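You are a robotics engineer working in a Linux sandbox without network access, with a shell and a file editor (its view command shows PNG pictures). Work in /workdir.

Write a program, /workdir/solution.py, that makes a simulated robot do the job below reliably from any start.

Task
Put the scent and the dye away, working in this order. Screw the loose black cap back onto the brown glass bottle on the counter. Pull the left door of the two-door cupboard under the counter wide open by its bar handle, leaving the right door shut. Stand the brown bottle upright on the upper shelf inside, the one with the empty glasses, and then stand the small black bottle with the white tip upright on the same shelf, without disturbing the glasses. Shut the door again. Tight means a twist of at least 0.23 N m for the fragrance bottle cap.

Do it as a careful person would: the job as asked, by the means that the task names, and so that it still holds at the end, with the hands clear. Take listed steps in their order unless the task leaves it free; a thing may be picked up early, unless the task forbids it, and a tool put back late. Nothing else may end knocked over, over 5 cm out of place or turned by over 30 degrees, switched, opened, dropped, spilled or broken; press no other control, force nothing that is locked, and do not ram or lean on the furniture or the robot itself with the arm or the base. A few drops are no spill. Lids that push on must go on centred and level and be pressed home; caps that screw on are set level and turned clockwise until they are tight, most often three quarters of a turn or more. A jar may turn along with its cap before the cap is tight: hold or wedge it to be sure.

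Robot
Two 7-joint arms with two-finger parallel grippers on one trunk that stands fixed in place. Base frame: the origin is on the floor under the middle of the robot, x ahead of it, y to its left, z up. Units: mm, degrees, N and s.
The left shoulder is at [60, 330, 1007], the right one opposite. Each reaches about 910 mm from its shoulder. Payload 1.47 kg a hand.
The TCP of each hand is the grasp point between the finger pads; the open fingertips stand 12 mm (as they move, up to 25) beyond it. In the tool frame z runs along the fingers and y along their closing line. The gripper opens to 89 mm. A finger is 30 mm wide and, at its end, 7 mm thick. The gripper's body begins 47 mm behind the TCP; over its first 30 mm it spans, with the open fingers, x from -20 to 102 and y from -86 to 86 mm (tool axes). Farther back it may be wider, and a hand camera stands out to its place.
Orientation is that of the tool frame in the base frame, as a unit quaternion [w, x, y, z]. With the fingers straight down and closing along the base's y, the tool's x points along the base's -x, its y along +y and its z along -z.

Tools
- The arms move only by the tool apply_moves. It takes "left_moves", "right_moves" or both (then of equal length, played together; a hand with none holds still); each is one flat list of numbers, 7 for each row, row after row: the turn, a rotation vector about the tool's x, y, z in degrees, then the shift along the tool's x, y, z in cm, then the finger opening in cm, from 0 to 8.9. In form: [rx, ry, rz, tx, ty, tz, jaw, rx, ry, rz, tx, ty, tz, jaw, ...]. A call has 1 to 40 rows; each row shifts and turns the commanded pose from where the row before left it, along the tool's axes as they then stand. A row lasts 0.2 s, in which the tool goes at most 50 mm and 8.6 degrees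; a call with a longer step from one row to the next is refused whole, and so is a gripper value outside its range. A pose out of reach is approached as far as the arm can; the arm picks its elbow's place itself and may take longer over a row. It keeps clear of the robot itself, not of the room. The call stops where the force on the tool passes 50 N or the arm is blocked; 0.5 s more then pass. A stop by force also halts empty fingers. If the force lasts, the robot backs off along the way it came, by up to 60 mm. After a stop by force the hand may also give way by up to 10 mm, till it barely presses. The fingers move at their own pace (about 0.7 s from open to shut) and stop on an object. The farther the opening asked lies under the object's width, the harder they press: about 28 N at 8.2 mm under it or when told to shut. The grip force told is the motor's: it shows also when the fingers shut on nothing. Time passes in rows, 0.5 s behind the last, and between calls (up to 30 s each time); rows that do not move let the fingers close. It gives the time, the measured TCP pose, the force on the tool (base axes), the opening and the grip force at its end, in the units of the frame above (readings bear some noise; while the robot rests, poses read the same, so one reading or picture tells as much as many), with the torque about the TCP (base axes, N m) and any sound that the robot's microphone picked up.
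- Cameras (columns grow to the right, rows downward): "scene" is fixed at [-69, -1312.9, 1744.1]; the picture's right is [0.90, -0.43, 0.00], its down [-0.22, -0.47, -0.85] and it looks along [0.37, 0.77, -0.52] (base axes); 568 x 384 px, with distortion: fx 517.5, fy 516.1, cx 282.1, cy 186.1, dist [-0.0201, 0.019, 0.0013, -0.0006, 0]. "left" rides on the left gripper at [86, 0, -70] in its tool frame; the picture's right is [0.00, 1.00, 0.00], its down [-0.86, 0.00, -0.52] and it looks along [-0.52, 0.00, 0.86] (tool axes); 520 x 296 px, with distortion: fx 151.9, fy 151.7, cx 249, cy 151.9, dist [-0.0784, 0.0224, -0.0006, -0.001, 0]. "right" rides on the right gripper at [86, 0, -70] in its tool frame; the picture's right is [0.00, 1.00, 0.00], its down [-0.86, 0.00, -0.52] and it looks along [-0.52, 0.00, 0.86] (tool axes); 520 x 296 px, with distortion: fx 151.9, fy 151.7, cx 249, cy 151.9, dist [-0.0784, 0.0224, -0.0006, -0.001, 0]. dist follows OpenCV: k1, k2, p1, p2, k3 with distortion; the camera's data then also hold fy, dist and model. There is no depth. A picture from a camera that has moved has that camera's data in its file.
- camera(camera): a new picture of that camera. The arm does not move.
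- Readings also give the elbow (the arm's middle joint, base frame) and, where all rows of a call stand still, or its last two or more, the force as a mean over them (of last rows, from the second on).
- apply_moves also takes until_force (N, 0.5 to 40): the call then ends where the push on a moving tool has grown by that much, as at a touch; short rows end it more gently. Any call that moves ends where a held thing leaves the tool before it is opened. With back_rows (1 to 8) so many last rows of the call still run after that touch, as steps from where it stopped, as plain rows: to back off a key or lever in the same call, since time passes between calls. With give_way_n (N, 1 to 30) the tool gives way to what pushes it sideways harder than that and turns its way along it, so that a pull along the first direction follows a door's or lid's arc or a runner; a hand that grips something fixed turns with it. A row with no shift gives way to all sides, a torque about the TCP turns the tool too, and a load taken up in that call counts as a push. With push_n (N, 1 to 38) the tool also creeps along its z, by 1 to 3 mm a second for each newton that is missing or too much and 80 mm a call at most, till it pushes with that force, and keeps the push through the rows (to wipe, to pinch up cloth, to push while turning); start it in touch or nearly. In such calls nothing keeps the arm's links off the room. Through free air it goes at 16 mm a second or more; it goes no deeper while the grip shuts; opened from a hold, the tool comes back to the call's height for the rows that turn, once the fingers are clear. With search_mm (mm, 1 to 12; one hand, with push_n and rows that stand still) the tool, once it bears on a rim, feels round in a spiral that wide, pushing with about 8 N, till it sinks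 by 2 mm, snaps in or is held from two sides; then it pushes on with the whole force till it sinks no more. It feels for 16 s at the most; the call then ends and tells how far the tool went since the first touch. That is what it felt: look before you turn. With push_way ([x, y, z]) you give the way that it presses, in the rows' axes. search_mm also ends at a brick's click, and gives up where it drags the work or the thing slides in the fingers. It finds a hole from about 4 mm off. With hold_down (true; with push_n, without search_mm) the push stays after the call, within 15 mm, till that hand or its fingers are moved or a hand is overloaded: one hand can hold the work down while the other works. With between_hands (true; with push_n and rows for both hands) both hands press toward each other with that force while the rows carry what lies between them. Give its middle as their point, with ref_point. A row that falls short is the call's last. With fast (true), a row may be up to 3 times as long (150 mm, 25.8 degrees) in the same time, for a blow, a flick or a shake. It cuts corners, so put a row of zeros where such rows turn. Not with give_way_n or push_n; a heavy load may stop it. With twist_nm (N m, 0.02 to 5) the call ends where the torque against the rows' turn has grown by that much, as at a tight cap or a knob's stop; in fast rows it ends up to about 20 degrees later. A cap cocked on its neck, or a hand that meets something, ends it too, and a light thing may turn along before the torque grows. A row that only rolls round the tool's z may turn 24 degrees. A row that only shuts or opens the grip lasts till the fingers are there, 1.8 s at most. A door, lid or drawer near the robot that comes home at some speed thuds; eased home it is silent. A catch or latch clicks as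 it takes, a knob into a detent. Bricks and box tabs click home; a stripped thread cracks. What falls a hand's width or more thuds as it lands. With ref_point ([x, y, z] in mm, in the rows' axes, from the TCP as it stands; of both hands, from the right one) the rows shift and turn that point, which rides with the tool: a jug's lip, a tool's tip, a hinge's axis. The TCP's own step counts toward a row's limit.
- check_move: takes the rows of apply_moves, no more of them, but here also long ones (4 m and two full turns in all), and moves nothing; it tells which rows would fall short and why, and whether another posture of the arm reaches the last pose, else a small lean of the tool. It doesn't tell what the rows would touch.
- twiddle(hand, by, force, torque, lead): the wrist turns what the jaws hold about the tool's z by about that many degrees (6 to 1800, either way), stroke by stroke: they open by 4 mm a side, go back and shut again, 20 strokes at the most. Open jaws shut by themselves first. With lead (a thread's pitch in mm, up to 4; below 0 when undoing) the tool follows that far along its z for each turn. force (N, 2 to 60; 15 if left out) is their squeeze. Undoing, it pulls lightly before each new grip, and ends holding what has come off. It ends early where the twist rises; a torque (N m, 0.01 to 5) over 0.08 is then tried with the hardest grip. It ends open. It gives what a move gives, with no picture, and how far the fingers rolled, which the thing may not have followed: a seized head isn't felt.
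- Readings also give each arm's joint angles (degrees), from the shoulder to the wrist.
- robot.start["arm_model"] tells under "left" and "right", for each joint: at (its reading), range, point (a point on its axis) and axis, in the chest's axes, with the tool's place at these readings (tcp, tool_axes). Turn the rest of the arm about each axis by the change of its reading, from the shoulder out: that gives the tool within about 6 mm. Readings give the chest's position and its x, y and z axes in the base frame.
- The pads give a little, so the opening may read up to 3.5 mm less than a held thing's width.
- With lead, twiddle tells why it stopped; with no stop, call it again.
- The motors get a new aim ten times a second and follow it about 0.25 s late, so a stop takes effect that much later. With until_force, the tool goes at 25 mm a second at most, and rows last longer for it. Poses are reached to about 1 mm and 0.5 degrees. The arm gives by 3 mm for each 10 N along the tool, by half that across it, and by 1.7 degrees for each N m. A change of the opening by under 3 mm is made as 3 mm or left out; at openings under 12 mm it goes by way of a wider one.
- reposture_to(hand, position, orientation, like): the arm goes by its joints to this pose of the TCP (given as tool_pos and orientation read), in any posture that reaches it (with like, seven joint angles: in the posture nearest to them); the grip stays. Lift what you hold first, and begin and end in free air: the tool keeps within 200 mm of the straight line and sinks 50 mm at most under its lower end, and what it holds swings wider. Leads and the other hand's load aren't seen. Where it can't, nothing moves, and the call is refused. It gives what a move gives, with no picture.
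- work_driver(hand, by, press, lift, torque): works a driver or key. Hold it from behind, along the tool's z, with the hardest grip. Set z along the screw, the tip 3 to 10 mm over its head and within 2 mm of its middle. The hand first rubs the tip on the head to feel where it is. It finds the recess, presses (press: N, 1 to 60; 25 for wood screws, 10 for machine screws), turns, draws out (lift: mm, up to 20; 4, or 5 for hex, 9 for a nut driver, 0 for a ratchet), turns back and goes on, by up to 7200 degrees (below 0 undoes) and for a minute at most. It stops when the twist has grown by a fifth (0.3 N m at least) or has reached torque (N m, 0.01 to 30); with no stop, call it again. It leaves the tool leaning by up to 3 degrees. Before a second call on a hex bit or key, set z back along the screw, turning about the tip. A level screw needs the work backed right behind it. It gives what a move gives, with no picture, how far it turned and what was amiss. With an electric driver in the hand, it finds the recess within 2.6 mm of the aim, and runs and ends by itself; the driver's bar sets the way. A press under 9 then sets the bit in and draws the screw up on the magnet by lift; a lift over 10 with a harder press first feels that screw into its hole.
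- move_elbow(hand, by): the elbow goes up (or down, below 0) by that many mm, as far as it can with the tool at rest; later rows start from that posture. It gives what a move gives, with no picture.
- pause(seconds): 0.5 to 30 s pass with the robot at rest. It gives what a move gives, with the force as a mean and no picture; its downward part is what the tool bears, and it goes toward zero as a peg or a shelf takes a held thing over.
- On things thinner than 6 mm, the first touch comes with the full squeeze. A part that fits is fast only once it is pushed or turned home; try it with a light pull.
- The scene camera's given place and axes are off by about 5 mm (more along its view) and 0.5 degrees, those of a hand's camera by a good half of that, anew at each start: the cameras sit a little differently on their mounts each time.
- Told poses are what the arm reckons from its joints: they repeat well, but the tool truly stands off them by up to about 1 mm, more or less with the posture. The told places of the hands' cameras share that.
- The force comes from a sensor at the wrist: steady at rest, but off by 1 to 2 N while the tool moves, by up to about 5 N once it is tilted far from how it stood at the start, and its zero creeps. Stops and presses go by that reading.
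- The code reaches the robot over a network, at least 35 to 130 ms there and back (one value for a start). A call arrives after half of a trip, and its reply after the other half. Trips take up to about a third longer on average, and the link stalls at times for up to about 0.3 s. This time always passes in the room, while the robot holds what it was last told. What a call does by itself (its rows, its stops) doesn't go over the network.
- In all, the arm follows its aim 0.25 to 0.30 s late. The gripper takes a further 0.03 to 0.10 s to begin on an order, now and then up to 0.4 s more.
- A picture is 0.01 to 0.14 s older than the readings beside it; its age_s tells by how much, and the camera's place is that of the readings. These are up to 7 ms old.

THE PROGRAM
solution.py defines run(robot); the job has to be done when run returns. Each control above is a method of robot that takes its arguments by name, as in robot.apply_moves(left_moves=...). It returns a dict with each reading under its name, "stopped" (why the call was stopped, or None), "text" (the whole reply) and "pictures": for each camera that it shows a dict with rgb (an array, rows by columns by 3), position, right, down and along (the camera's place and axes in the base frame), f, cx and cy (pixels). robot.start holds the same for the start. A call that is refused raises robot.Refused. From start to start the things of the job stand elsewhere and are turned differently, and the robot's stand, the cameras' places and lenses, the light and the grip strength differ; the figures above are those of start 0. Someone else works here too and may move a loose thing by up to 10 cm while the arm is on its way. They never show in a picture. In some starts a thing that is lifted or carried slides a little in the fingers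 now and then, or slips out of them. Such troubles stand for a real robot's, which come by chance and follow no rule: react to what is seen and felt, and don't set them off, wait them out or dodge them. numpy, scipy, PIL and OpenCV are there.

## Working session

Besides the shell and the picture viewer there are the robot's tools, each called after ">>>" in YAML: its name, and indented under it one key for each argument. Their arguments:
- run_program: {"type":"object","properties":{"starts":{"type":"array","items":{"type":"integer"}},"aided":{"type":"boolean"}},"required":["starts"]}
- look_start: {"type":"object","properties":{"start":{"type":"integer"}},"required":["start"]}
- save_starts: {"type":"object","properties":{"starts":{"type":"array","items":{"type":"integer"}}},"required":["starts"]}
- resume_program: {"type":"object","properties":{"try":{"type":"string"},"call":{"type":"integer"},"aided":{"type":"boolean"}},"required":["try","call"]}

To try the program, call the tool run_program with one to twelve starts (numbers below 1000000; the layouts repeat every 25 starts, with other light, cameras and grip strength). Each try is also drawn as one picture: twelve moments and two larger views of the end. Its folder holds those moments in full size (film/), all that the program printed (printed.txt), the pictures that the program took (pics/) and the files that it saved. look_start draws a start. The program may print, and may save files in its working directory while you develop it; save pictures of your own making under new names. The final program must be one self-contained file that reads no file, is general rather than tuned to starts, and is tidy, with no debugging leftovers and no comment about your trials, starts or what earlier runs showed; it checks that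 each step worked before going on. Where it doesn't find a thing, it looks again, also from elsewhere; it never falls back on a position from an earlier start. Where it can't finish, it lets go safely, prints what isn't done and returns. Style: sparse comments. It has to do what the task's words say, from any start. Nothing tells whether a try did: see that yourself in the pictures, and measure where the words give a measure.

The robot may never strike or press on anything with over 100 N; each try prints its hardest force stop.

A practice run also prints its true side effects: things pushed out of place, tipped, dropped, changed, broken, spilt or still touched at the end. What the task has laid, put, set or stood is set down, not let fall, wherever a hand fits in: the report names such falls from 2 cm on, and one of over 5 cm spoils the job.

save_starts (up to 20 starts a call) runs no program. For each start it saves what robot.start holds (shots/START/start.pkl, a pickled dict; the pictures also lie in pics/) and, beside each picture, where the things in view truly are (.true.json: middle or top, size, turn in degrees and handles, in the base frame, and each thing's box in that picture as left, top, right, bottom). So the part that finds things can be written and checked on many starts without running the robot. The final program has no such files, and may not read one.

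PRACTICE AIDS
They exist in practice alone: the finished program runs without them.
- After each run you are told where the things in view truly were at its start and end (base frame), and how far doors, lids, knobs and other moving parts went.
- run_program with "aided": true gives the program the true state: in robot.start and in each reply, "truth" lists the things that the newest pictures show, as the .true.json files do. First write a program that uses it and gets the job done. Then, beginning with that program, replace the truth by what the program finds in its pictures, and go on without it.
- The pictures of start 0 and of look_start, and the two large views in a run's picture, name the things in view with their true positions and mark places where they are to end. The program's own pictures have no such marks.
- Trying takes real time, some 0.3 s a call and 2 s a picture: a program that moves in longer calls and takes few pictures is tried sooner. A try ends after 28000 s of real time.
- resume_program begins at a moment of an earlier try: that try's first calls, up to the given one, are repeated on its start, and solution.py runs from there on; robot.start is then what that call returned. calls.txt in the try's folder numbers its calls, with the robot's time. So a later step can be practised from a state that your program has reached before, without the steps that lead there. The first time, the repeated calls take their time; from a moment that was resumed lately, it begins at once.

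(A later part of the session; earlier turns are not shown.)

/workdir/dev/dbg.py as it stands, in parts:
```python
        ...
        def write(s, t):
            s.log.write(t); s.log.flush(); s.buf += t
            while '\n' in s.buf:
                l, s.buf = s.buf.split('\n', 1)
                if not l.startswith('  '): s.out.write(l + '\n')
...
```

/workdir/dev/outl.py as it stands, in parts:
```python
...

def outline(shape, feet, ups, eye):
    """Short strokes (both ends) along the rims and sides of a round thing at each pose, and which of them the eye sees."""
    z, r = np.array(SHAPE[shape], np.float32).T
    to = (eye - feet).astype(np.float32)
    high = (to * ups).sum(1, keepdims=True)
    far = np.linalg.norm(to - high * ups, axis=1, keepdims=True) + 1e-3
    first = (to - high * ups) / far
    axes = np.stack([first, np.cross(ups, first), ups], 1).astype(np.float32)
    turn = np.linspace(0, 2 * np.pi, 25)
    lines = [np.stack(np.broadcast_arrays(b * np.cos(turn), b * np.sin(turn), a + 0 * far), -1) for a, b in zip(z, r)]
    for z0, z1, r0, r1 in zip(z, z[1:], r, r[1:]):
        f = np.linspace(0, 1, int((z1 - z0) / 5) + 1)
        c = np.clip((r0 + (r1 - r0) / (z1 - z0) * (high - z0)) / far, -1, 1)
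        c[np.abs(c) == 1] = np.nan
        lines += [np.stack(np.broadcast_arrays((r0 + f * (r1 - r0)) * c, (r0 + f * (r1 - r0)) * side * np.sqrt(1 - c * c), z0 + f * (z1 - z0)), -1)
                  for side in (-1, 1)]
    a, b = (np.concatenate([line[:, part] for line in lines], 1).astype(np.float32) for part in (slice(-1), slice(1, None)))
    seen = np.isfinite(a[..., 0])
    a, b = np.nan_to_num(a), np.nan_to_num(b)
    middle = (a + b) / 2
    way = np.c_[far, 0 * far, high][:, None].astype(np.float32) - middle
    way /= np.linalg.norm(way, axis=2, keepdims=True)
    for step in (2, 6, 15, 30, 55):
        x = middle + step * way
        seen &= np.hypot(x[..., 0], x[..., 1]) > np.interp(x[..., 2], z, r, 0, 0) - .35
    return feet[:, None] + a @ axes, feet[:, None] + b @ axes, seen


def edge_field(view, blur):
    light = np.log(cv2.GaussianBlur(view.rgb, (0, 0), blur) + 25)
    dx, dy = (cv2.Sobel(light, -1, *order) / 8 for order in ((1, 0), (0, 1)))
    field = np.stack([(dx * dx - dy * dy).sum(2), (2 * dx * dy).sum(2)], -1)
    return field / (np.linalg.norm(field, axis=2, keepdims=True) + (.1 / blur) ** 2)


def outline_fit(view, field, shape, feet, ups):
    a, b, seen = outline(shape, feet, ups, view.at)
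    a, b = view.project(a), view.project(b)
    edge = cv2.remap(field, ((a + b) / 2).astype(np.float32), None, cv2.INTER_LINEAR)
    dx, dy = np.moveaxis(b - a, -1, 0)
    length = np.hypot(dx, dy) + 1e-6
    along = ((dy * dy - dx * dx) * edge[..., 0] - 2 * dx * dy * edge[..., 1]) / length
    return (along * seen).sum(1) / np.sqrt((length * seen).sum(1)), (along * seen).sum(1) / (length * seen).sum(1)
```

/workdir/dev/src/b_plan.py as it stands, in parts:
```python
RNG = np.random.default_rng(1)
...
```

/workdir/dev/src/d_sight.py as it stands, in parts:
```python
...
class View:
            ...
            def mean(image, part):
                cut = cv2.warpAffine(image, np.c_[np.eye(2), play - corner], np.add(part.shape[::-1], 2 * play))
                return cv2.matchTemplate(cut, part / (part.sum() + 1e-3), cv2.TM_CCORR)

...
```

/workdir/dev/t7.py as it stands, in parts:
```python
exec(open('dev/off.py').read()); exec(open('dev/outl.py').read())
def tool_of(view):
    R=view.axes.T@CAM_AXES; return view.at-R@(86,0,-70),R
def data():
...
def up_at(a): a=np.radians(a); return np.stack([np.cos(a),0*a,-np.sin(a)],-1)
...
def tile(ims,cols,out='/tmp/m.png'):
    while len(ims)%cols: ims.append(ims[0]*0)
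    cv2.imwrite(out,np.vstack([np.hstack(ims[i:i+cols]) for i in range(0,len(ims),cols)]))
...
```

```bash
cd /workdir; python3 - <<'E'
import re
s=open('dev/outl.py').read()
a=s.index('SHAPE = '); b=s.index('def outline')
s=s[:a]+'''SHAPE = {'open': [(0, 22.5), (66, 23.3), (81, 10.8), (100, 10.8), (100.1, 9)],
         'bottle': [(0, 22.5), (66, 23.3), (81, 10.8), (87, 10.8), (87.1, 14), (105, 13.9)],
         'dye': [(0, 13.3), (60.5, 13.8), (63, 11.1), (77.5, 11), (89, 3.7), (96, 2.5)],
         'cap': [(0, 14), (18, 13.9)]}


'''+s[b:]+'''

def best_fit(view, shape, place, low, high, count=2500):
    x = RNG.uniform(low, high, (count, len(low)))
    spread = np.subtract(high, low) / count ** (1 / 3)
    for blur, keep in ((2.2, 60), (1.5, 30), (1., 15), (.7, 10), (.7, 1)):
        feet, ups, doubt = place(x)
        score, share = outline_fit(view, edge_field(view, blur), shape, feet, ups)
        best = np.argsort(doubt - score)[:keep]
        if keep == 1:
            return x[best[0]], score[best[0]], share[best[0]]
        x = np.vstack([x[best], np.repeat(x[best], 10, 0) + RNG.normal(0, .6, (10 * keep, len(low))) * spread])
        spread = spread * .6
'''
open('dev/outl.py','w').write(s)
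E
cat > dev/t9.py <<'E'
__name__='x'; exec(open('dev/t7.py').read())
D=data(); ref=None; E=[]
for shape,k,v,c,a,mid in D:
    p,R=tool_of(v); t0=time.time()
    if k.endswith('/0') and k!='028/0':
        a0=a; u0=up_at(a); f0=c-mid*u0
        bias,s0,sh=best_fit(v,shape,lambda x:(p+(f0+x)@R.T,np.tile(R@u0,(len(x),1)),0),[-6]*3,[6]*3,500)
        print('ref',k,bias,round(s0,1),round(sh,2),round(time.time()-t0,2)); continue
    if k=='025/2' : pass
    H=80
    def pose(x):
        u=up_at(a0+x[:,3]); top=f0+H*u0-x[:,:1]*u0+x[:,1:2]*up_at(np.array(a0+90))+x[:,2:3]*(0,1,0)
        return top-H*u,u
    def place(x):
        f,u=pose(x); off=np.abs(np.cross(f,u)[:,1])
        return p+(f+bias)@R.T,u@R.T,np.maximum(off-17,0)*.3
    x,s,sh=best_fit(v,shape,place,[-5,-14,-.7,-14],[48,38,.7,30],5000)
    f,u=pose(x[None]); e=f[0]+mid*u[0]-c; E.append((np.linalg.norm(e),a0+x[3]-a))
    print(k,'x',x,'err',e,'tilt err %.1f'%(a0+x[3]-a),'score %.1f %.2f'%(s,sh),'%.1fs'%(time.time()-t0),'<<<<' if np.linalg.norm(e)>5 or abs(a0+x[3]-a)>4 else '')
E
export OMP_NUM_THREADS=1 OPENBLAS_NUM_THREADS=1; python3 dev/t9.py
```

```text
ref 030/0 [ 2.4 -2.5 -2.5] 12.4 0.62 0.46
030/1 x [ 1.1  0.  -0.1  1.1] err [-0.5 -0.7  1.3] tilt err 1.1 score 12.0 0.61 1.3s 
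030/2 x [-0.7 -0.1 -0.1  0.1] err [-0.1 -0.2 -0.3] tilt err -0.9 score 12.7 0.63 0.8s 
030/3 x [1.7 6.9 0.7 0.6] err [-1.   0.2 -3.3] tilt err -7.4 score 11.3 0.54 0.7s <<<<
030/4 x [1.6 6.9 0.7 0.7] err [ 0.1  0.3 -3.2] tilt err -7.3 score 11.6 0.55 0.9s <<<<
030/5 x [0.1 6.9 0.5 0.5] err [ 0.   0.1 -4.3] tilt err -7.5 score 11.7 0.55 0.9s <<<<
030/6 x [ 2.7 10.4  0.7  9.7] err [ 1.6  0.9 -1.2] tilt err -0.3 score 10.2 0.45 0.9s 
030/7 x [ 3.8 10.6  0.5 10. ] err [ 1.3  0.1 -0.7] tilt err 0.0 score 10.3 0.46 1.2s 
030/8 x [ 1.4  7.9  0.7 -0.3] err [-0.9  0.4 -4.6] tilt err -10.3 score 10.3 0.49 0.9s <<<<
030/9 x [ 6.1 13.6  0.6 12.8] err [ 0.   0.3 -0. ] tilt err -0.2 score 10.4 0.47 0.9s 
030/10 x [ 6.6 13.8  0.2 13. ] err [ 0.1  0.2 -0. ] tilt err -0.0 score 9.8 0.44 0.8s 
030/11 x [ 6.4 13.6  0.5 13. ] err [-0.3  0.6  0.1] tilt err -0.0 score 10.3 0.46 0.8s 
030/12 x [ 6.7 13.6  0.4 12.9] err [-0.2 -0.1 -0.5] tilt err -0.1 score 10.6 0.48 0.9s 
030/13 x [  3.1   9.1   0.6 -12.5] err [ -5.8  -2.1 -10.1] tilt err -25.5 score 10.4 0.51 1.2s <<<<
030/14 x [11.4 16.5  0.6 -3.7] err [-10.7   0.5  -5.9] tilt err -20.7 score 9.7 0.47 0.9s <<<<
030/15 x [10.6 16.7  0.6 -3.6] err [-10.3   0.2  -6.6] tilt err -20.6 score 9.8 0.47 1.0s <<<<
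030/16 x [11.8 16.6  0.5 -3.7] err [-11.6  -0.4  -6.2] tilt err -20.7 score 9.7 0.47 1.1s <<<<
030/17 x [10.2 16.4  0.6 -3.6] err [-9.8  0.8 -7.4] tilt err -20.6 score 9.8 0.47 0.8s <<<<
030/18 x [11.1 16.6  0.3 -3.7] err [-10.5  -0.1  -6.5] tilt err -20.7 score 9.5 0.46 0.7s <<<<
030/19 x [28.6 16.7  0.3 -6.5] err [-21.6   0.1   3.7] tilt err -26.5 score 7.5 0.41 1.1s <<<<
030/20 x [14.5 20.8  0.6 -6.3] err [-12.4   0.2  -9.1] tilt err -28.3 score 9.5 0.46 0.9s <<<<
030/21 x [ 3.9 15.2  0.8 -5.7] err [ -1.1   0.9 -11.5] tilt err -27.7 score 7.7 0.37 0.9s <<<<
030/22 x [12.  19.3  0.4 -8. ] err [-11.1  -0.1 -10.5] tilt err -30.0 score 9.1 0.44 1.1s <<<<
030/23 x [ 5.3 15.5  0.6 -6.1] err [ -2.   -0.2 -11.2] tilt err -28.1 score 7.9 0.38 0.8s <<<<
030/24 x [14.3 20.8  0.4 -6.2] err [-12.6   0.2  -8.7] tilt err -28.2 score 9.3 0.45 0.7s <<<<
030/25 x [14.2 20.1  0.6 -6.9] err [-12.4   0.5  -9.3] tilt err -28.9 score 8.6 0.42 0.7s <<<<
030/26 x [10.5 18.5  0.4 -8. ] err [ -8.8  -0.3 -10.7] tilt err -31.0 score 9.0 0.44 0.8s <<<<
030/27 x [12.3 18.9  0.4 -7.2] err [-10.7   0.6  -9.1] tilt err -29.2 score 8.2 0.40 0.9s <<<<
ref 025/0 [ 1.9  1.9 -3.7] 16.2 0.62 0.33
025/1 x [ 0.3  0.1  0.1 -0.5] err [-0.4  0.1 -0.2] tilt err -0.5 score 16.8 0.64 1.0s 
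025/2 x [ 0.7  0.3  0.2 -0.6] err [-0.9  0.2 -0.2] tilt err -0.6 score 16.2 0.62 0.8s 
025/3 x [3.3 3.9 0.3 3.3] err [-0.6  0.8 -0.2] tilt err 0.3 score 17.5 0.68 0.8s 
025/4 x [ 3.1  4.  -0.1  3.1] err [-0.4 -0.2  0.5] tilt err 0.1 score 17.0 0.66 0.8s 
025/5 x [3.3 3.9 0.2 3.1] err [-0.5  0.1  0.7] tilt err 0.1 score 17.8 0.69 0.7s 
025/6 x [3.3 3.9 0.1 3.5] err [-0.3  0.   0.9] tilt err 0.5 score 17.7 0.69 0.6s 
025/7 x [ 3.7  3.9 -0.1  3.2] err [-0.8 -0.2  0.9] tilt err 0.2 score 16.5 0.64 0.6s 
025/8 x [13.  10.7  0.4  9.9] err [-1.1  0.5  0.8] tilt err 0.9 score 15.5 0.62 0.7s 
025/9 x [17.9 15.1  0.1 11.1] err [ 0.6  0.7 -2.2] tilt err -2.9 score 14.9 0.58 0.6s 
025/10 x [25.8 17.7  0.3 17.3] err [-0.7 -0.2  1.2] tilt err 1.3 score 12.8 0.50 0.5s 
025/11 x [27.6 19.   0.5 16.7] err [-0.9  1.   0.4] tilt err 0.7 score 12.0 0.47 0.6s 
025/12 x [29.2 18.7  0.3 16.8] err [-2.1  0.8  1.5] tilt err 0.8 score 12.3 0.48 0.9s 
025/13 x [30.7 20.1  0.3 18.6] err [-0.1  1.1  0.6] tilt err 1.6 score 12.9 0.51 0.7s 
ref 026/0 [ 0.5 -2.5 -0.7] 11.6 0.51 0.21
026/1 x [-0.9  0.2  0.2 -0.7] err [ 0.3  0.2 -1. ] tilt err -0.7 score 11.4 0.50 1.0s 
026/2 x [-0.3 -0.2  0.  -0.2] err [ 0.3  0.  -0.2] tilt err -0.2 score 11.5 0.51 1.2s 
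026/3 x [ -3.4   2.3   0.4 -12.2] err [-3.1  0.4 -9.1] tilt err -12.2 score 11.8 0.48 1.0s <<<<
026/4 x [ 1.  -0.4  0.5  0.6] err [-0.3  0.5  1.2] tilt err 0.6 score 11.3 0.51 1.0s 
026/5 x [ 0.7 -0.4  0.7 -0.1] err [-0.2  0.7  0.8] tilt err -0.1 score 11.2 0.50 1.2s 
026/6 x [ 1.1 -0.4  0.6  0.6] err [-0.3  0.6  1.3] tilt err 0.6 score 11.5 0.51 1.0s 
026/7 x [ 0.7  0.6  0.8 -0.4] err [-1.   0.8 -0.1] tilt err -0.4 score 11.1 0.49 1.0s 
026/8 x [4.8 1.5 0.4 1.3] err [-0.9 -0.   1.4] tilt err 0.3 score 10.8 0.49 1.2s 
026/9 x [ 2.1  0.7  0.4 -0.2] err [ 1.1  0.  -0.4] tilt err -1.2 score 10.4 0.47 1.0s 
026/10 x [ 6.1  1.4 -0.   0.5] err [-0.7  0.3  0.2] tilt err -0.5 score 10.8 0.50 1.0s 
026/11 x [ 9.1  1.4 -0.4  1.8] err [-0.1 -0.7  0.6] tilt err 0.8 score 10.1 0.47 1.2s 
026/12 x [10.9  2.7 -0.5  1.2] err [-1.  -0.5 -0.7] tilt err -0.8 score 10.6 0.49 1.0s 
026/13 x [ 9.7  2.5 -0.2  0.5] err [-0.2 -0.2 -1.6] tilt err -1.5 score 10.0 0.48 1.0s 
026/14 x [14.5  4.2 -0.   3.7] err [-0.7  0.2  0.4] tilt err -0.3 score 11.5 0.52 1.2s 
026/15 x [20.3 10.8  0.6  8.8] err [-0.2  0.7 -1.7] tilt err -2.2 score 9.2 0.39 1.0s 
026/16 x [19.9 10.3  0.5  9.7] err [ 0.8  0.6 -1.3] tilt err -1.3 score 9.0 0.38 0.7s 
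026/17 x [23.3 13.9  0.5 17.8] err [ 1.7  0.3 -0.1] tilt err 2.8 score 8.4 0.33 1.2s 
026/18 x [24.8 13.5  0.1 19.6] err [ 2.5 -0.1  2. ] tilt err 4.6 score 8.7 0.35 1.3s <<<<
026/19 x [25.9 13.5  0.  20.2] err [ 2.  -0.2  2.9] tilt err 5.2 score 8.5 0.34 1.3s <<<<
026/20 x [26.9 17.   0.6 22.5] err [ 4.2  0.4 -1. ] tilt err 3.5 score 9.3 0.37 1.4s 
026/21 x [26.4 17.1  0.6 21.6] err [ 4.1  0.4 -1.6] tilt err 2.6 score 9.4 0.37 1.9s 
026/22 x [27.2 17.   0.6 22.5] err [ 3.6  0.6 -0.8] tilt err 2.5 score 9.6 0.38 1.1s 
026/23 x [32.3 19.1  0.5 23.2] err [ 4.3 -0.  -1.5] tilt err 2.2 score 9.8 0.40 1.1s 
028/0 x [35.4  0.6  0.5  3.1] err [-2.2  0.9  2. ] tilt err 0.6 score 11.0 0.55 1.0s 
028/1 x [34.9  0.5  0.2  3.5] err [-1.6  0.6  1.9] tilt err 1.0 score 11.3 0.56 1.5s 
```

```bash
cd /workdir; python3 - <<'E'
s=open('dev/outl.py').read()
s=s.replace("return (along * seen).sum(1) / np.sqrt((length * seen).sum(1)),","return ((along - CH * length) * seen).sum(1) / 22,")
open('dev/outl.py','w').write(s)
s=open('dev/t9.py').read()
s=s.replace("off=np.abs(np.cross(f,u)[:,1])","off=np.abs(np.cross(f+12*u0,u)[:,1])").replace("np.maximum(off-17,0)*.3","np.maximum(off-4,0)*PR").replace("D=data();","D=data(); CH,PR=map(float,sys.argv[1:3]);")
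s=s.replace("    print(k,'x'","    if np.linalg.norm(e)>5 or abs(a0+x[3]-a)>4: print(k,'x'")+"print(CH,PR,np.abs(E).mean(0))\n"
open('dev/t9.py','w').write(s)
E
export OMP_NUM_THREADS=1 OPENBLAS_NUM_THREADS=1; (python3 dev/t9.py 0.0 0 > /tmp/a1;  python3 dev/t9.py 0.12 0 > /tmp/a2) & (python3 dev/t9.py 0.0 0.2 > /tmp/a3;  python3 dev/t9.py 0.12 0.2 > /tmp/a4); wait; grep -v ref /tmp/a[1-4] -h | cut -c1-120
```

```text
030/3 x [2.5 6.9 0.6 0.5] err [-1.7  0.1 -2.8] tilt err -7.5 score 10.8 0.53 1.0s <<<<
030/4 x [2.6 6.9 0.5 0.4] err [-0.7  0.1 -2.6] tilt err -7.6 score 11.1 0.55 1.0s <<<<
030/5 x [1.9 6.7 0.5 0.7] err [-1.1  0.2 -2.9] tilt err -7.3 score 11.4 0.56 1.8s <<<<
030/14 x [ 7.6 16.   0.6 12.3] err [-0.2  0.6 -1.4] tilt err -4.7 score 9.5 0.42 0.8s <<<<
030/15 x [11.  16.2  0.6 -3.7] err [-10.3   0.2  -6.1] tilt err -20.7 score 9.1 0.47 1.0s <<<<
030/17 x [11.2 16.3  0.5 -3.8] err [-10.6   0.7  -6.7] tilt err -20.8 score 9.3 0.48 1.1s <<<<
030/19 x [16.2 18.9  0.2 -5.2] err [-13.6   0.   -5.7] tilt err -25.2 score 8.5 0.46 1.1s <<<<
030/20 x [14.6 20.   0.7 -7.9] err [-12.5   0.4  -9.3] tilt err -29.9 score 8.8 0.46 0.9s <<<<
030/21 x [17.3 20.8  0.7 -6.3] err [-14.9   0.8  -6.7] tilt err -28.3 score 7.9 0.43 0.9s <<<<
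030/22 x [15.  20.7  0.7 -6.1] err [-13.6   0.2  -8.5] tilt err -28.1 score 8.8 0.46 0.8s <<<<
030/23 x [16.1 20.9  0.3 -6. ] err [-13.5  -0.5  -7.6] tilt err -28.0 score 8.0 0.42 0.9s <<<<
030/24 x [15.9 21.1  0.5 -5.9] err [-13.8   0.2  -7.8] tilt err -27.9 score 8.6 0.45 0.8s <<<<
030/25 x [18.5 21.9  0.7 -1.6] err [-14.7   0.6  -5.2] tilt err -23.6 score 8.1 0.41 0.8s <<<<
030/26 x [14.8 20.5  0.7 -6.2] err [-12.7   0.   -8.3] tilt err -29.2 score 8.7 0.46 0.9s <<<<
030/27 x [18.5 22.   0.7 -1.3] err [-15.1   0.9  -4.2] tilt err -23.3 score 7.8 0.40 0.8s <<<<
026/1 x [-3.3 -0.6 -0.3 -4.1] err [ 1.3 -0.3 -3.4] tilt err -4.1 score 12.5 0.44 1.0s <<<<
026/3 x [ -5.2   2.3  -0.2 -10.7] err [-1.4 -0.2 -9.6] tilt err -10.7 score 12.8 0.43 1.0s <<<<
026/4 x [ -2.7   2.4   0.5 -12.2] err [-3.6  0.5 -8.6] tilt err -12.2 score 12.8 0.45 1.1s <<<<
026/5 x [ -3.    2.    0.1 -10.6] err [-2.7  0.1 -7.8] tilt err -10.6 score 12.3 0.43 1.2s <<<<
026/6 x [ -2.6   2.3   0.4 -12.1] err [-3.6  0.4 -8.5] tilt err -12.1 score 12.7 0.45 1.6s <<<<
026/7 x [ -3.1   2.9   0.5 -12.4] err [-3.8  0.5 -9.4] tilt err -12.4 score 12.4 0.43 1.1s <<<<
026/8 x [ -4.7   2.5  -0.5 -10. ] err [  1.5  -0.9 -10.4] tilt err -11.0 score 11.7 0.40 0.9s <<<<
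026/9 x [-4.3  2.2 -0.6 -9.8] err [ 1.4 -1.  -9.8] tilt err -10.8 score 11.2 0.38 0.7s <<<<
026/10 x [-4.5  1.5 -0.1 -7.8] err [  4.    0.2 -10.5] tilt err -8.8 score 12.8 0.44 0.9s <<<<
026/11 x [-0.2  1.  -0.7 -8.2] err [ 3.4 -1.  -9.6] tilt err -9.2 score 11.3 0.42 0.9s <<<<
026/12 x [ 5.   1.7  0.2 -5. ] err [ 1.8  0.2 -6.4] tilt err -7.0 score 11.1 0.45 0.9s <<<<
026/13 x [ 0.6  2.  -0.6 -9.4] err [  3.3  -0.6 -11.5] tilt err -11.4 score 10.9 0.41 1.0s <<<<
026/19 x [24.7 13.4  0.3 19.9] err [2.8 0.1 2. ] tilt err 4.9 score 9.6 0.34 1.1s <<<<
0.0 0.0 [5.4 7.3]
030/3 x [0.1 6.8 0.6 0.6] err [ 0.3  0.2 -4.3] tilt err -7.4 score 8.4 0.53 0.9s <<<<
030/4 x [0.1 6.8 0.6 0.6] err [ 1.2  0.3 -4.1] tilt err -7.4 score 8.7 0.54 0.7s <<<<
030/5 x [-0.8  6.7  0.4  1. ] err [ 1.  -0.  -4.6] tilt err -7.0 score 8.7 0.54 0.8s <<<<
030/8 x [1.5 8.3 0.8 0.4] err [-0.9  0.5 -4.5] tilt err -9.6 score 7.6 0.49 1.0s <<<<
030/13 x [  2.5   9.    0.6 -13.4] err [ -5.6  -2.1 -10.9] tilt err -26.4 score 7.5 0.52 0.8s <<<<
030/14 x [10.5 16.6  0.6 -3.7] err [-10.1   0.5  -6.5] tilt err -20.7 score 6.8 0.47 1.1s <<<<
030/15 x [10.3 16.6  0.6 -3.9] err [-10.1   0.3  -6.9] tilt err -20.9 score 6.9 0.47 1.2s <<<<
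030/16 x [10.9 16.7  0.5 -3.5] err [-11.   -0.4  -6.7] tilt err -20.5 score 6.8 0.47 1.1s <<<<
030/17 x [10.2 16.6  0.5 -3.8] err [-10.1   0.7  -7.6] tilt err -20.8 score 7.0 0.48 1.0s <<<<
030/19 x [14.2 18.8  0.3 -5. ] err [-12.    0.1  -7. ] tilt err -25.0 score 6.3 0.46 1.0s <<<<
030/20 x [14.3 21.1  0.6 -6.2] err [-12.4   0.2  -9.4] tilt err -28.2 score 6.5 0.46 1.1s <<<<
030/21 x [14.5 20.8  0.5 -6.3] err [-12.8   0.6  -8.6] tilt err -28.3 score 5.6 0.42 1.1s <<<<
030/22 x [13.4 20.8  0.5 -6.1] err [-12.4   0.   -9.7] tilt err -28.1 score 6.4 0.45 1.1s <<<<
030/23 x [14.6 20.9  0.6 -6.1] err [-12.5  -0.2  -8.7] tilt err -28.1 score 5.8 0.43 0.9s <<<<
030/24 x [14.  20.8  0.5 -6.1] err [-12.4   0.3  -9. ] tilt err -28.1 score 6.5 0.46 1.1s <<<<
030/25 x [15.5 21.   0.6 -6. ] err [-13.6   0.5  -8.7] tilt err -28.0 score 5.8 0.43 1.0s <<<<
030/26 x [13.8 20.7  0.7 -6.2] err [-12.2   0.   -9.2] tilt err -29.2 score 6.4 0.46 1.0s <<<<
030/27 x [10.1 18.3  0.3 -8. ] err [ -9.    0.5 -10.5] tilt err -30.0 score 5.3 0.40 0.8s <<<<
026/3 x [ -2.8   2.6   0.4 -12.4] err [-3.8  0.4 -8.9] tilt err -12.4 score 9.5 0.47 1.2s <<<<
026/4 x [ -3.3   2.5   0.2 -12.5] err [-3.3  0.2 -9.3] tilt err -12.5 score 9.1 0.46 1.1s <<<<
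026/5 x [ -5.    2.5   0.1 -11.5] err [ -1.9   0.1 -10. ] tilt err -11.5 score 9.4 0.44 1.1s <<<<
026/6 x [ -2.7   2.3   0.4 -12.1] err [-3.6  0.4 -8.5] tilt err -12.1 score 9.7 0.46 1.1s <<<<
026/7 x [ -2.6   3.4   0.4 -12.6] err [-4.5  0.4 -9.5] tilt err -12.6 score 8.7 0.43 1.0s <<<<
026/8 x [-4.9  2.3 -0.4 -9.1] err [  2.   -0.8 -10.1] tilt err -10.1 score 7.9 0.39 1.0s <<<<
026/9 x [-4.1  2.4 -0.2 -9.7] err [ 1.2 -0.6 -9.8] tilt err -10.7 score 8.7 0.42 1.2s <<<<
026/10 x [-3.9  1.9 -0.1 -7.9] err [  3.3   0.2 -10.4] tilt err -8.9 score 9.3 0.44 1.6s <<<<
026/11 x [ 0.   1.3 -0.6 -8.2] err [ 3.1 -0.9 -9.6] tilt err -9.2 score 8.3 0.43 1.4s <<<<
026/12 x [  5.    3.9   0.3 -11.3] err [ -1.7   0.3 -10.7] tilt err -13.3 score 8.3 0.45 1.1s <<<<
026/18 x [25.8 13.6  0.2 20.1] err [ 2.  -0.   2.7] tilt err 5.1 score 6.4 0.34 1.1s <<<<
026/19 x [25.  13.7  0.2 19.3] err [2.2 0.  1.9] tilt err 4.3 score 6.4 0.34 1.1s <<<<
0.12 0.0 [5.9 8.5]
030/21 x [ 0.7 20.7 -0.6 20. ] err [ 9.7 -0.5 -7.8] tilt err -2.0 score 6.5 0.24 0.9s <<<<
030/23 x [16.2 23.2  0.5 26.4] err [ 0.8 -0.3  2.5] tilt err 4.4 score 7.0 0.31 1.0s <<<<
026/1 x [-4.  -0.4 -0.3 -5.3] err [ 1.3 -0.3 -4.6] tilt err -5.3 score 11.9 0.41 0.9s <<<<
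026/3 x [-2.7 -0.9  0.6 -4.4] err [ 1.   0.6 -2.9] tilt err -4.4 score 11.7 0.42 1.0s <<<<
026/4 x [-3.7 -0.7  0.5 -5.3] err [ 1.3  0.5 -4.2] tilt err -5.3 score 11.1 0.39 0.8s <<<<
026/5 x [-3.  -0.9  0.4 -4.2] err [ 1.3  0.4 -3.1] tilt err -4.2 score 11.8 0.42 0.8s <<<<
026/8 x [-4.6  0.7  0.  -5.7] err [ 4.  -0.4 -7.2] tilt err -6.7 score 10.9 0.37 1.1s <<<<
026/9 x [-0.8  0.2  0.5 -4.2] err [ 2.1  0.1 -3.6] tilt err -5.2 score 11.3 0.41 1.2s <<<<
026/10 x [-4.4  1.4 -0.2 -8.3] err [  3.9   0.1 -10.5] tilt err -9.3 score 11.9 0.41 1.2s <<<<
026/11 x [ 4.6  0.5  0.5 -3.7] err [ 1.8  0.2 -4. ] tilt err -4.7 score 11.3 0.45 0.8s <<<<
026/12 x [ 4.7  1.3  0.2 -4.6] err [ 2.4  0.2 -6.1] tilt err -6.6 score 10.9 0.44 1.0s <<<<
0.0 0.2 [2.3 1.8]
030/3 x [0.4 6.8 0.7 0.9] err [ 0.1  0.2 -3.9] tilt err -7.1 score 8.3 0.53 0.9s <<<<
030/4 x [0.5 6.8 0.7 0.8] err [ 1.   0.3 -3.8] tilt err -7.2 score 8.6 0.54 1.1s <<<<
030/5 x [0.8 6.9 0.6 0.8] err [-0.3  0.2 -3.7] tilt err -7.2 score 8.9 0.56 0.9s <<<<
030/21 x [13.7 23.9  0.5 30.7] err [4.3 0.6 1.3] tilt err 8.7 score 3.7 0.28 0.9s <<<<
030/23 x [21.  16.   0.6 35.7] err [ 7.8 -0.2 12.6] tilt err 13.7 score 3.3 0.28 1.1s <<<<
030/25 x [21.4 16.1  0.4 31.8] err [ 4.6  0.2 11.6] tilt err 9.8 score 2.8 0.26 1.1s <<<<
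030/27 x [14.2 15.6 -0.  30.8] err [9.1 0.2 7.8] tilt err 8.8 score 2.8 0.24 1.0s <<<<
026/9 x [-0.5  0.5  0.5 -4.3] err [ 1.6  0.1 -3.7] tilt err -5.3 score 8.1 0.42 1.1s <<<<
026/11 x [ 5.1  0.8  0.4 -3.5] err [ 1.3  0.1 -3.8] tilt err -4.5 score 8.4 0.46 1.3s <<<<
026/12 x [ 5.3  1.9  0.3 -5.1] err [ 1.4  0.3 -6.4] tilt err -7.1 score 8.1 0.45 1.1s <<<<
026/18 x [25.6 13.4  0.2 20.1] err [ 2.3 -0.   2.7] tilt err 5.1 score 6.3 0.34 1.0s <<<<
0.12 0.2 [2.4 2.2]
```

```bash
cd /workdir; python3 - <<'E'
s=open('dev/outl.py').read()
s=s.replace("return ((along - CH * length) * seen).sum(1) / 22,","return (along * seen).sum(1) / (length * seen).sum(1) ** CH / 480 ** (.5 - CH),")
open('dev/outl.py','w').write(s)
s=open('dev/t9.py').read()
a=s.index("    H=80"); b=s.index("    f,u=pose(x[None])")
s=s[:a]+'''    def pose(x):
        u=up_at(a0+x[:,3]); pivot=f0-(f0@u0+17)*u0
        return pivot+x[:,1:2]*up_at(np.array(a0+90))+x[:,2:3]*(0,1,0)+(f0@u0+17-x[:,:1])*u,u
    def place(x):
        f,u=pose(x)
        return p+(f+bias)@R.T,u@R.T,(x[:,1]/PR)**2
    x,s,sh=best_fit(v,shape,place,[-4,-2,-.7,-25],[48,2,.7,35],1500)
'''+s[b:]
open('dev/t9.py','w').write(s)
E
export OMP_NUM_THREADS=1 OPENBLAS_NUM_THREADS=1; (python3 dev/t9.py 0.5 3 > /tmp/a1;  python3 dev/t9.py 0.5 1.5 > /tmp/a2) & (python3 dev/t9.py 0.3 3 > /tmp/a3;  python3 dev/t9.py 0.3 1.5 > /tmp/a4); wait; grep -v ref /tmp/a[1-4] -h | cut -c1-120
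```

```text
030/9 x [ 5.1  0.4  0.5 18.1] err [1.1 0.2 1.8] tilt err 5.1 score 9.6 0.42 0.4s <<<<
030/11 x [ 4.7  0.3  0.6 17.6] err [1.3 0.7 1.3] tilt err 4.6 score 9.6 0.42 0.4s <<<<
030/12 x [ 4.5  0.3  0.6 17.5] err [1.7 0.1 0.5] tilt err 4.5 score 9.5 0.42 0.4s <<<<
030/14 x [ 7.3  1.7  0.4 22.2] err [1.4 0.3 1.8] tilt err 5.2 score 8.8 0.39 0.4s <<<<
030/16 x [ 6.7  0.8  0.7 22.9] err [ 1.5 -0.2  1.4] tilt err 5.9 score 8.9 0.39 0.4s <<<<
030/17 x [ 7.3  1.2  0.6 22.7] err [1.5 0.8 1.4] tilt err 5.7 score 8.3 0.37 0.4s <<<<
030/18 x [ 7.3  0.6  0.5 23.8] err [1.8 0.  2.2] tilt err 6.8 score 8.8 0.39 0.4s <<<<
030/19 x [16.6 -0.2  0.8 25.3] err [ 1.7  0.6 11. ] tilt err 5.3 score 5.2 0.25 0.4s <<<<
030/20 x [ 8.8  0.1  0.5 35.9] err [4.6 0.1 2.9] tilt err 13.9 score 7.1 0.32 0.4s <<<<
030/21 x [19.  -0.5  0.3 31.8] err [ 2.6  0.3 13.8] tilt err 9.8 score 5.1 0.24 0.4s <<<<
030/22 x [ 8.  -1.4  0.7 38. ] err [4.7 0.2 3.3] tilt err 16.0 score 7.2 0.32 0.4s <<<<
030/23 x [ 7.3  0.2  0.6 33.8] err [ 5.3 -0.3  1.7] tilt err 11.8 score 6.4 0.28 0.4s <<<<
030/24 x [ 9.7 -0.4  0.2 39.1] err [4.2 0.  4.5] tilt err 17.1 score 7.3 0.32 0.4s <<<<
030/25 x [ 8.5 -0.3  0.5 36.4] err [4.5 0.3 2.6] tilt err 14.4 score 6.5 0.29 0.5s <<<<
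030/26 x [ 9.6 -0.1  0.6 38. ] err [ 4.2 -0.   4.1] tilt err 15.0 score 7.3 0.33 0.5s <<<<
030/27 x [21.9  0.1  0.7 34.1] err [ 1.3  0.9 16.4] tilt err 12.1 score 5.1 0.24 0.5s <<<<
025/9 x [17.3  1.2  0.2 19.4] err [2.8 0.8 2.9] tilt err 5.4 score 11.2 0.44 0.3s <<<<
025/10 x [20.  -0.2  0.3 25.5] err [ 5.9 -0.2  5.3] tilt err 9.5 score 7.7 0.29 0.3s <<<<
025/11 x [26.5 -0.5  0.5 30.4] err [ 4.5  1.  10.6] tilt err 14.4 score 7.3 0.29 0.4s <<<<
025/12 x [27.4  0.1  0.3 30. ] err [ 3.8  0.8 10.8] tilt err 14.0 score 7.5 0.30 0.4s <<<<
025/13 x [ 2.1 -1.2 -0.1 13.8] err [26.1  0.7 -6.3] tilt err -3.2 score 8.0 0.29 0.4s <<<<
026/16 x [20.3  0.7  0.4 15.6] err [2.4 0.5 1.7] tilt err 4.6 score 7.2 0.29 0.4s <<<<
026/17 x [23.   0.6  0.3 22.3] err [3.1 0.1 3.2] tilt err 7.3 score 8.0 0.32 0.4s <<<<
026/18 x [22.5  0.4  0.3 22.3] err [4.3 0.1 3.3] tilt err 7.3 score 8.1 0.32 0.4s <<<<
026/19 x [23.   1.3  0.3 21.3] err [3.5 0.1 3. ] tilt err 6.3 score 8.3 0.33 0.4s <<<<
026/20 x [26.4  0.7  0.6 29.6] err [7.  0.4 4.1] tilt err 10.6 score 7.4 0.30 0.4s <<<<
026/21 x [23.5  1.1  0.6 26.8] err [7.6 0.4 1.1] tilt err 7.8 score 7.4 0.30 0.4s <<<<
026/22 x [26.2  0.7  0.7 29.2] err [6.7 0.7 4. ] tilt err 9.2 score 7.3 0.29 0.4s <<<<
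026/23 x [8.8 0.2 0.2 2.9] err [ 23.9  -0.3 -11.6] tilt err -18.1 score 7.3 0.33 0.4s <<<<
0.5 3.0 [4.2 4.7]
030/9 x [ 4.6  0.   0.6 18. ] err [1.6 0.3 1.5] tilt err 5.0 score 9.6 0.42 0.4s <<<<
030/11 x [ 4.8  0.5  0.5 17.5] err [1.1 0.6 1.2] tilt err 4.5 score 9.5 0.42 0.4s <<<<
030/12 x [ 4.1  0.3  0.5 17.1] err [1.9 0.  0.1] tilt err 4.1 score 9.5 0.42 0.4s <<<<
030/13 x [ 5.1  0.   0.4 18.2] err [ 0.9 -2.2  2. ] tilt err 5.2 score 9.6 0.42 0.4s <<<<
030/14 x [ 7.2  1.   0.5 23.1] err [1.8 0.5 2.3] tilt err 6.1 score 8.8 0.39 0.4s <<<<
030/15 x [ 7.4  0.2  0.6 24.3] err [2.  0.3 2.7] tilt err 7.3 score 7.1 0.31 0.4s <<<<
030/16 x [ 5.8  0.5  0.6 22.4] err [ 2.1 -0.2  0.8] tilt err 5.4 score 8.6 0.38 0.4s <<<<
030/17 x [ 7.8  0.4  0.5 24.6] err [1.6 0.7 2.4] tilt err 7.6 score 8.0 0.36 0.5s <<<<
030/18 x [ 6.5 -0.   0.7 23.9] err [2.5 0.2 1.9] tilt err 6.9 score 8.7 0.38 0.5s <<<<
030/19 x [11.8 -0.2  0.7 22.7] err [3.6 0.5 6.6] tilt err 2.7 score 5.2 0.24 0.4s <<<<
030/20 x [ 8.   0.1  0.6 35.1] err [5.  0.3 2.2] tilt err 13.1 score 7.0 0.31 0.5s <<<<
030/21 x [20.8 -0.1 -0.  34.1] err [ 2.1  0.1 15.3] tilt err 12.1 score 5.1 0.24 0.4s <<<<
030/22 x [ 8.5 -0.9  0.7 37.7] err [4.3 0.2 3.3] tilt err 15.7 score 7.2 0.32 0.4s <<<<
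030/23 x [ 6.7  0.2  0.5 32.3] err [ 5.6 -0.4  1.2] tilt err 10.3 score 6.2 0.27 0.4s <<<<
030/24 x [ 8.6 -0.5  0.1 36.8] err [ 4.7 -0.1  3.5] tilt err 14.8 score 7.1 0.31 0.4s <<<<
030/25 x [ 8.9 -0.3  0.6 37.5] err [4.3 0.5 3. ] tilt err 15.5 score 6.6 0.30 0.4s <<<<
030/26 x [ 9.9 -0.2  0.6 38.7] err [ 4.2 -0.1  4.5] tilt err 15.7 score 7.3 0.33 0.4s <<<<
030/27 x [21.9  0.2  0.7 34. ] err [ 1.2  0.9 16.3] tilt err 12.0 score 5.1 0.24 0.4s <<<<
025/8 x [15.1  0.6  0.1 13.9] err [-2.4  0.2  4.3] tilt err 4.9 score 13.5 0.53 0.4s <<<<
025/9 x [16.8  0.2  0.1 20.3] err [3.5 0.7 3.3] tilt err 6.3 score 10.7 0.42 0.4s <<<<
025/10 x [20.1  0.2  0.2 25.2] err [ 5.8 -0.3  5. ] tilt err 9.2 score 7.8 0.30 0.4s <<<<
025/11 x [21.9 -0.1  0.1 27.5] err [6.9 0.6 6.4] tilt err 11.5 score 7.3 0.28 0.4s <<<<
025/12 x [28.   0.5  0.3 29.8] err [ 3.2  0.8 10.9] tilt err 13.8 score 7.5 0.30 0.4s <<<<
025/13 x [ 2.4 -0.8 -0.2 13.7] err [25.7  0.6 -6.4] tilt err -3.3 score 7.5 0.27 0.4s <<<<
026/15 x [20.1  0.1  0.4 16.3] err [2.9 0.5 1.9] tilt err 5.3 score 7.0 0.29 0.4s <<<<
026/16 x [20.2  0.5  0.4 15.6] err [2.6 0.5 1.8] tilt err 4.6 score 7.3 0.30 0.5s <<<<
026/17 x [22.   0.4  0.3 21.8] err [3.7 0.1 2.5] tilt err 6.8 score 7.9 0.31 0.4s <<<<
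026/18 x [22.5  0.   0.2 22.5] err [4.5 0.  3.4] tilt err 7.5 score 7.9 0.32 0.5s <<<<
026/19 x [22.  -0.3  0.4 22.7] err [4.9 0.2 3.2] tilt err 7.7 score 7.9 0.31 0.4s <<<<
026/20 x [25.8  0.3  0.6 29.6] err [7.5 0.4 3.9] tilt err 10.6 score 7.2 0.29 0.4s <<<<
026/21 x [8.  0.2 0.2 2.6] err [19.3 -0.  -9.3] tilt err -16.4 score 7.0 0.32 0.4s <<<<
026/22 x [25.3  0.2  0.5 29.8] err [7.3 0.5 3.5] tilt err 9.8 score 7.1 0.29 0.5s <<<<
026/23 x [8.9 1.2 0.3 2.3] err [ 23.2  -0.2 -12.1] tilt err -18.7 score 7.8 0.35 0.5s <<<<
0.5 1.5 [4.5 5.1]
030/10 x [ 5.3  0.7  0.4 17.3] err [1.5 0.4 1.4] tilt err 4.3 score 9.3 0.41 0.4s <<<<
030/11 x [ 5.7  0.7  0.5 17.7] err [0.5 0.7 1.9] tilt err 4.7 score 9.7 0.43 0.4s <<<<
030/14 x [ 6.6  0.6  0.6 22.9] err [2.3 0.5 2. ] tilt err 5.9 score 8.6 0.38 0.4s <<<<
030/16 x [ 6.9  0.8  0.7 22.8] err [ 1.4 -0.2  1.6] tilt err 5.8 score 9.0 0.39 0.4s <<<<
030/17 x [ 8.2  1.2  0.4 23.4] err [1.  0.6 2.1] tilt err 6.4 score 8.5 0.37 0.4s <<<<
030/18 x [ 6.8  0.2  0.7 23.8] err [2.3 0.3 2. ] tilt err 6.8 score 8.8 0.38 0.5s <<<<
030/19 x [ 9.7 -0.8  0.4 34.8] err [3.6 0.2 4.6] tilt err 14.8 score 6.4 0.28 0.5s <<<<
030/20 x [ 8.9 -0.4  0.6 37.1] err [4.8 0.3 3.3] tilt err 15.1 score 7.3 0.32 0.4s <<<<
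030/21 x [ 8.7 -0.5  0.5 36.9] err [4.6 0.6 3.8] tilt err 14.9 score 6.6 0.29 0.4s <<<<
030/22 x [ 9.4 -0.6  0.6 38.6] err [3.9 0.1 4. ] tilt err 16.6 score 7.4 0.32 0.4s <<<<
030/23 x [18.8 -0.8  0.3 31.7] err [ 3.2 -0.5 13.6] tilt err 9.7 score 5.3 0.25 0.4s <<<<
030/24 x [ 9.6 -0.5  0.2 38.7] err [4.3 0.  4.5] tilt err 16.7 score 7.4 0.33 0.4s <<<<
030/25 x [ 9.2 -0.5  0.5 37.8] err [4.3 0.4 3.4] tilt err 15.8 score 6.6 0.29 0.4s <<<<
030/26 x [10.  -0.1  0.7 38.4] err [4.1 0.  4.5] tilt err 15.4 score 7.4 0.32 0.4s <<<<
030/27 x [22.5  0.   0.7 35.1] err [ 1.3  0.9 17. ] tilt err 13.1 score 5.1 0.25 0.4s <<<<
025/8 x [11.8  1.6  0.4 13.1] err [-0.3  0.5  1.3] tilt err 4.1 score 15.5 0.56 0.4s <<<<
025/9 x [17.7  2.   0.1 18.5] err [2.3 0.7 2.6] tilt err 4.5 score 12.1 0.44 0.4s <<<<
025/10 x [20.3 -0.4  0.2 25.9] err [ 5.9 -0.3  5.6] tilt err 9.9 score 8.3 0.29 0.3s <<<<
025/11 x [22.4  0.3  0.2 27.2] err [6.4 0.7 6.5] tilt err 11.2 score 7.8 0.28 0.3s <<<<
025/12 x [27.2  0.5  0.3 29.1] err [ 3.6  0.8 10.2] tilt err 13.1 score 8.0 0.30 0.3s <<<<
025/13 x [ 2.7 -0.9 -0.2 13.6] err [25.6  0.6 -6. ] tilt err -3.4 score 8.6 0.29 0.3s <<<<
026/15 x [20.1  0.8  0.3 15.4] err [2.5 0.4 1.5] tilt err 4.4 score 7.4 0.29 0.6s <<<<
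026/17 x [23.3  0.7  0.3 22.3] err [2.9 0.1 3.4] tilt err 7.3 score 8.4 0.32 0.4s <<<<
026/18 x [22.4  1.   0.3 21.3] err [3.9 0.1 2.7] tilt err 6.3 score 8.7 0.33 0.4s <<<<
026/19 x [22.9  1.9  0.3 20.6] err [3.2 0.1 2.6] tilt err 5.6 score 8.8 0.33 0.4s <<<<
026/20 x [26.   0.9  0.6 29. ] err [6.9 0.4 3.6] tilt err 10.0 score 7.9 0.30 0.4s <<<<
026/21 x [25.4  0.3  0.6 29.8] err [7.5 0.4 3.5] tilt err 10.8 score 7.5 0.29 0.5s <<<<
026/22 x [24.1  0.9  0.7 27.3] err [7.1 0.7 1.8] tilt err 7.3 score 7.8 0.30 0.5s <<<<
026/23 x [8.8 0.7 0.1 2.6] err [ 23.6  -0.4 -12. ] tilt err -18.4 score 7.4 0.32 0.5s <<<<
0.3 3.0 [4.  4.8]
030/9 x [ 4.8  0.3  0.6 17.6] err [1.3 0.3 1.6] tilt err 4.6 score 9.7 0.42 0.4s <<<<
030/10 x [ 5.3  0.1  0.4 18.3] err [1.7 0.5 1.8] tilt err 5.3 score 9.1 0.40 0.4s <<<<
030/11 x [ 4.4  0.2  0.6 17.1] err [1.5 0.7 1.1] tilt err 4.1 score 9.7 0.42 0.4s <<<<
030/12 x [ 4.2  0.2  0.6 17. ] err [1.9 0.1 0.2] tilt err 4.0 score 9.6 0.42 0.4s <<<<
030/13 x [ 5.3  0.2  0.7 17.9] err [ 0.8 -2.   2. ] tilt err 4.9 score 9.8 0.43 0.4s <<<<
030/14 x [ 5.9  0.2  0.7 22.8] err [2.9 0.7 1.7] tilt err 5.8 score 8.5 0.37 0.5s <<<<
030/15 x [ 7.6  0.   0.5 27.1] err [1.6 0.1 2.9] tilt err 10.1 score 7.1 0.31 0.4s <<<<
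030/16 x [ 6.7  0.3  0.8 23.4] err [ 1.8 -0.   1.7] tilt err 6.4 score 8.7 0.38 0.4s <<<<
030/17 x [ 7.8  0.8  0.4 23.5] err [1.5 0.6 2.1] tilt err 6.5 score 8.2 0.36 0.5s <<<<
030/18 x [ 6.7  0.2  0.6 23.6] err [2.4 0.2 2. ] tilt err 6.6 score 8.8 0.38 0.5s <<<<
030/19 x [ 8.8 -0.1  0.7 31.6] err [3.7 0.4 3.3] tilt err 11.6 score 6.9 0.30 0.4s <<<<
030/20 x [ 9.6  0.   0.5 37.6] err [4.4 0.2 3.7] tilt err 15.6 score 7.4 0.32 0.4s <<<<
030/21 x [18.5 -0.1  0.4 29.9] err [ 2.4  0.5 13. ] tilt err 7.9 score 5.1 0.24 0.4s <<<<
030/22 x [ 9.9 -0.4  0.6 39.2] err [3.6 0.1 4.3] tilt err 17.2 score 7.4 0.33 0.4s <<<<
030/23 x [ 7.5 -0.1  0.5 34.3] err [ 5.3 -0.3  2.1] tilt err 12.3 score 6.6 0.28 0.4s <<<<
030/24 x [ 9.  -0.5  0.3 36.8] err [4.6 0.1 3.9] tilt err 14.8 score 7.3 0.32 0.4s <<<<
030/25 x [ 7.9 -0.5  0.6 35.5] err [4.8 0.5 2.2] tilt err 13.5 score 6.6 0.29 0.4s <<<<
030/26 x [10.3  0.1  0.6 38.4] err [ 3.9 -0.   4.6] tilt err 15.4 score 7.4 0.33 0.4s <<<<
030/27 x [22.1 -0.2  0.7 34.9] err [ 1.5  0.9 16.8] tilt err 12.9 score 5.1 0.25 0.5s <<<<
025/8 x [11.4  0.9  0.3 13.9] err [0.2 0.4 1.5] tilt err 4.9 score 14.7 0.52 0.4s <<<<
025/9 x [17.4  0.3  0.2 20.4] err [3.1 0.8 3.7] tilt err 6.4 score 11.5 0.42 0.4s <<<<
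025/10 x [20.9  0.2  0.2 25.3] err [ 5.2 -0.3  5.6] tilt err 9.3 score 8.4 0.30 0.4s <<<<
025/11 x [21.1 -0.3  0.1 27.3] err [7.4 0.6 6. ] tilt err 11.3 score 7.8 0.28 0.3s <<<<
025/12 x [26.2 -0.1  0.4 29.4] err [ 4.5  0.9 10. ] tilt err 13.4 score 8.0 0.30 0.4s <<<<
025/13 x [ 2.9 -0.8 -0.1 13.5] err [25.4  0.7 -5.9] tilt err -3.5 score 8.3 0.28 0.4s <<<<
026/15 x [20.1  0.7  0.5 15.9] err [2.5 0.6 1.6] tilt err 4.9 score 7.4 0.29 0.4s <<<<
026/16 x [20.4  0.4  0.5 15.9] err [2.6 0.6 2. ] tilt err 4.9 score 7.4 0.29 0.4s <<<<
026/17 x [23.   0.4  0.3 22.4] err [3.3 0.1 3.3] tilt err 7.4 score 8.4 0.32 0.4s <<<<
026/18 x [22.5  0.4  0.3 22. ] err [4.3 0.1 3.2] tilt err 7.0 score 8.6 0.32 0.4s <<<<
026/19 x [21.8  0.7  0.5 21.5] err [4.4 0.3 2.4] tilt err 6.5 score 8.5 0.32 0.4s <<<<
026/20 x [25.7  0.3  0.5 29.3] err [7.5 0.3 3.7] tilt err 10.3 score 7.7 0.29 0.4s <<<<
026/21 x [22.8  0.9  0.4 26.4] err [8.  0.2 0.6] tilt err 7.4 score 7.6 0.28 0.4s <<<<
026/22 x [25.3  0.2  0.6 29.6] err [7.2 0.6 3.4] tilt err 9.6 score 7.5 0.29 0.4s <<<<
026/23 x [ 8.2 -0.2  0.3  3.1] err [ 24.5  -0.2 -11.8] tilt err -17.9 score 7.6 0.33 0.4s <<<<
0.3 1.5 [4.1 5.1]
```

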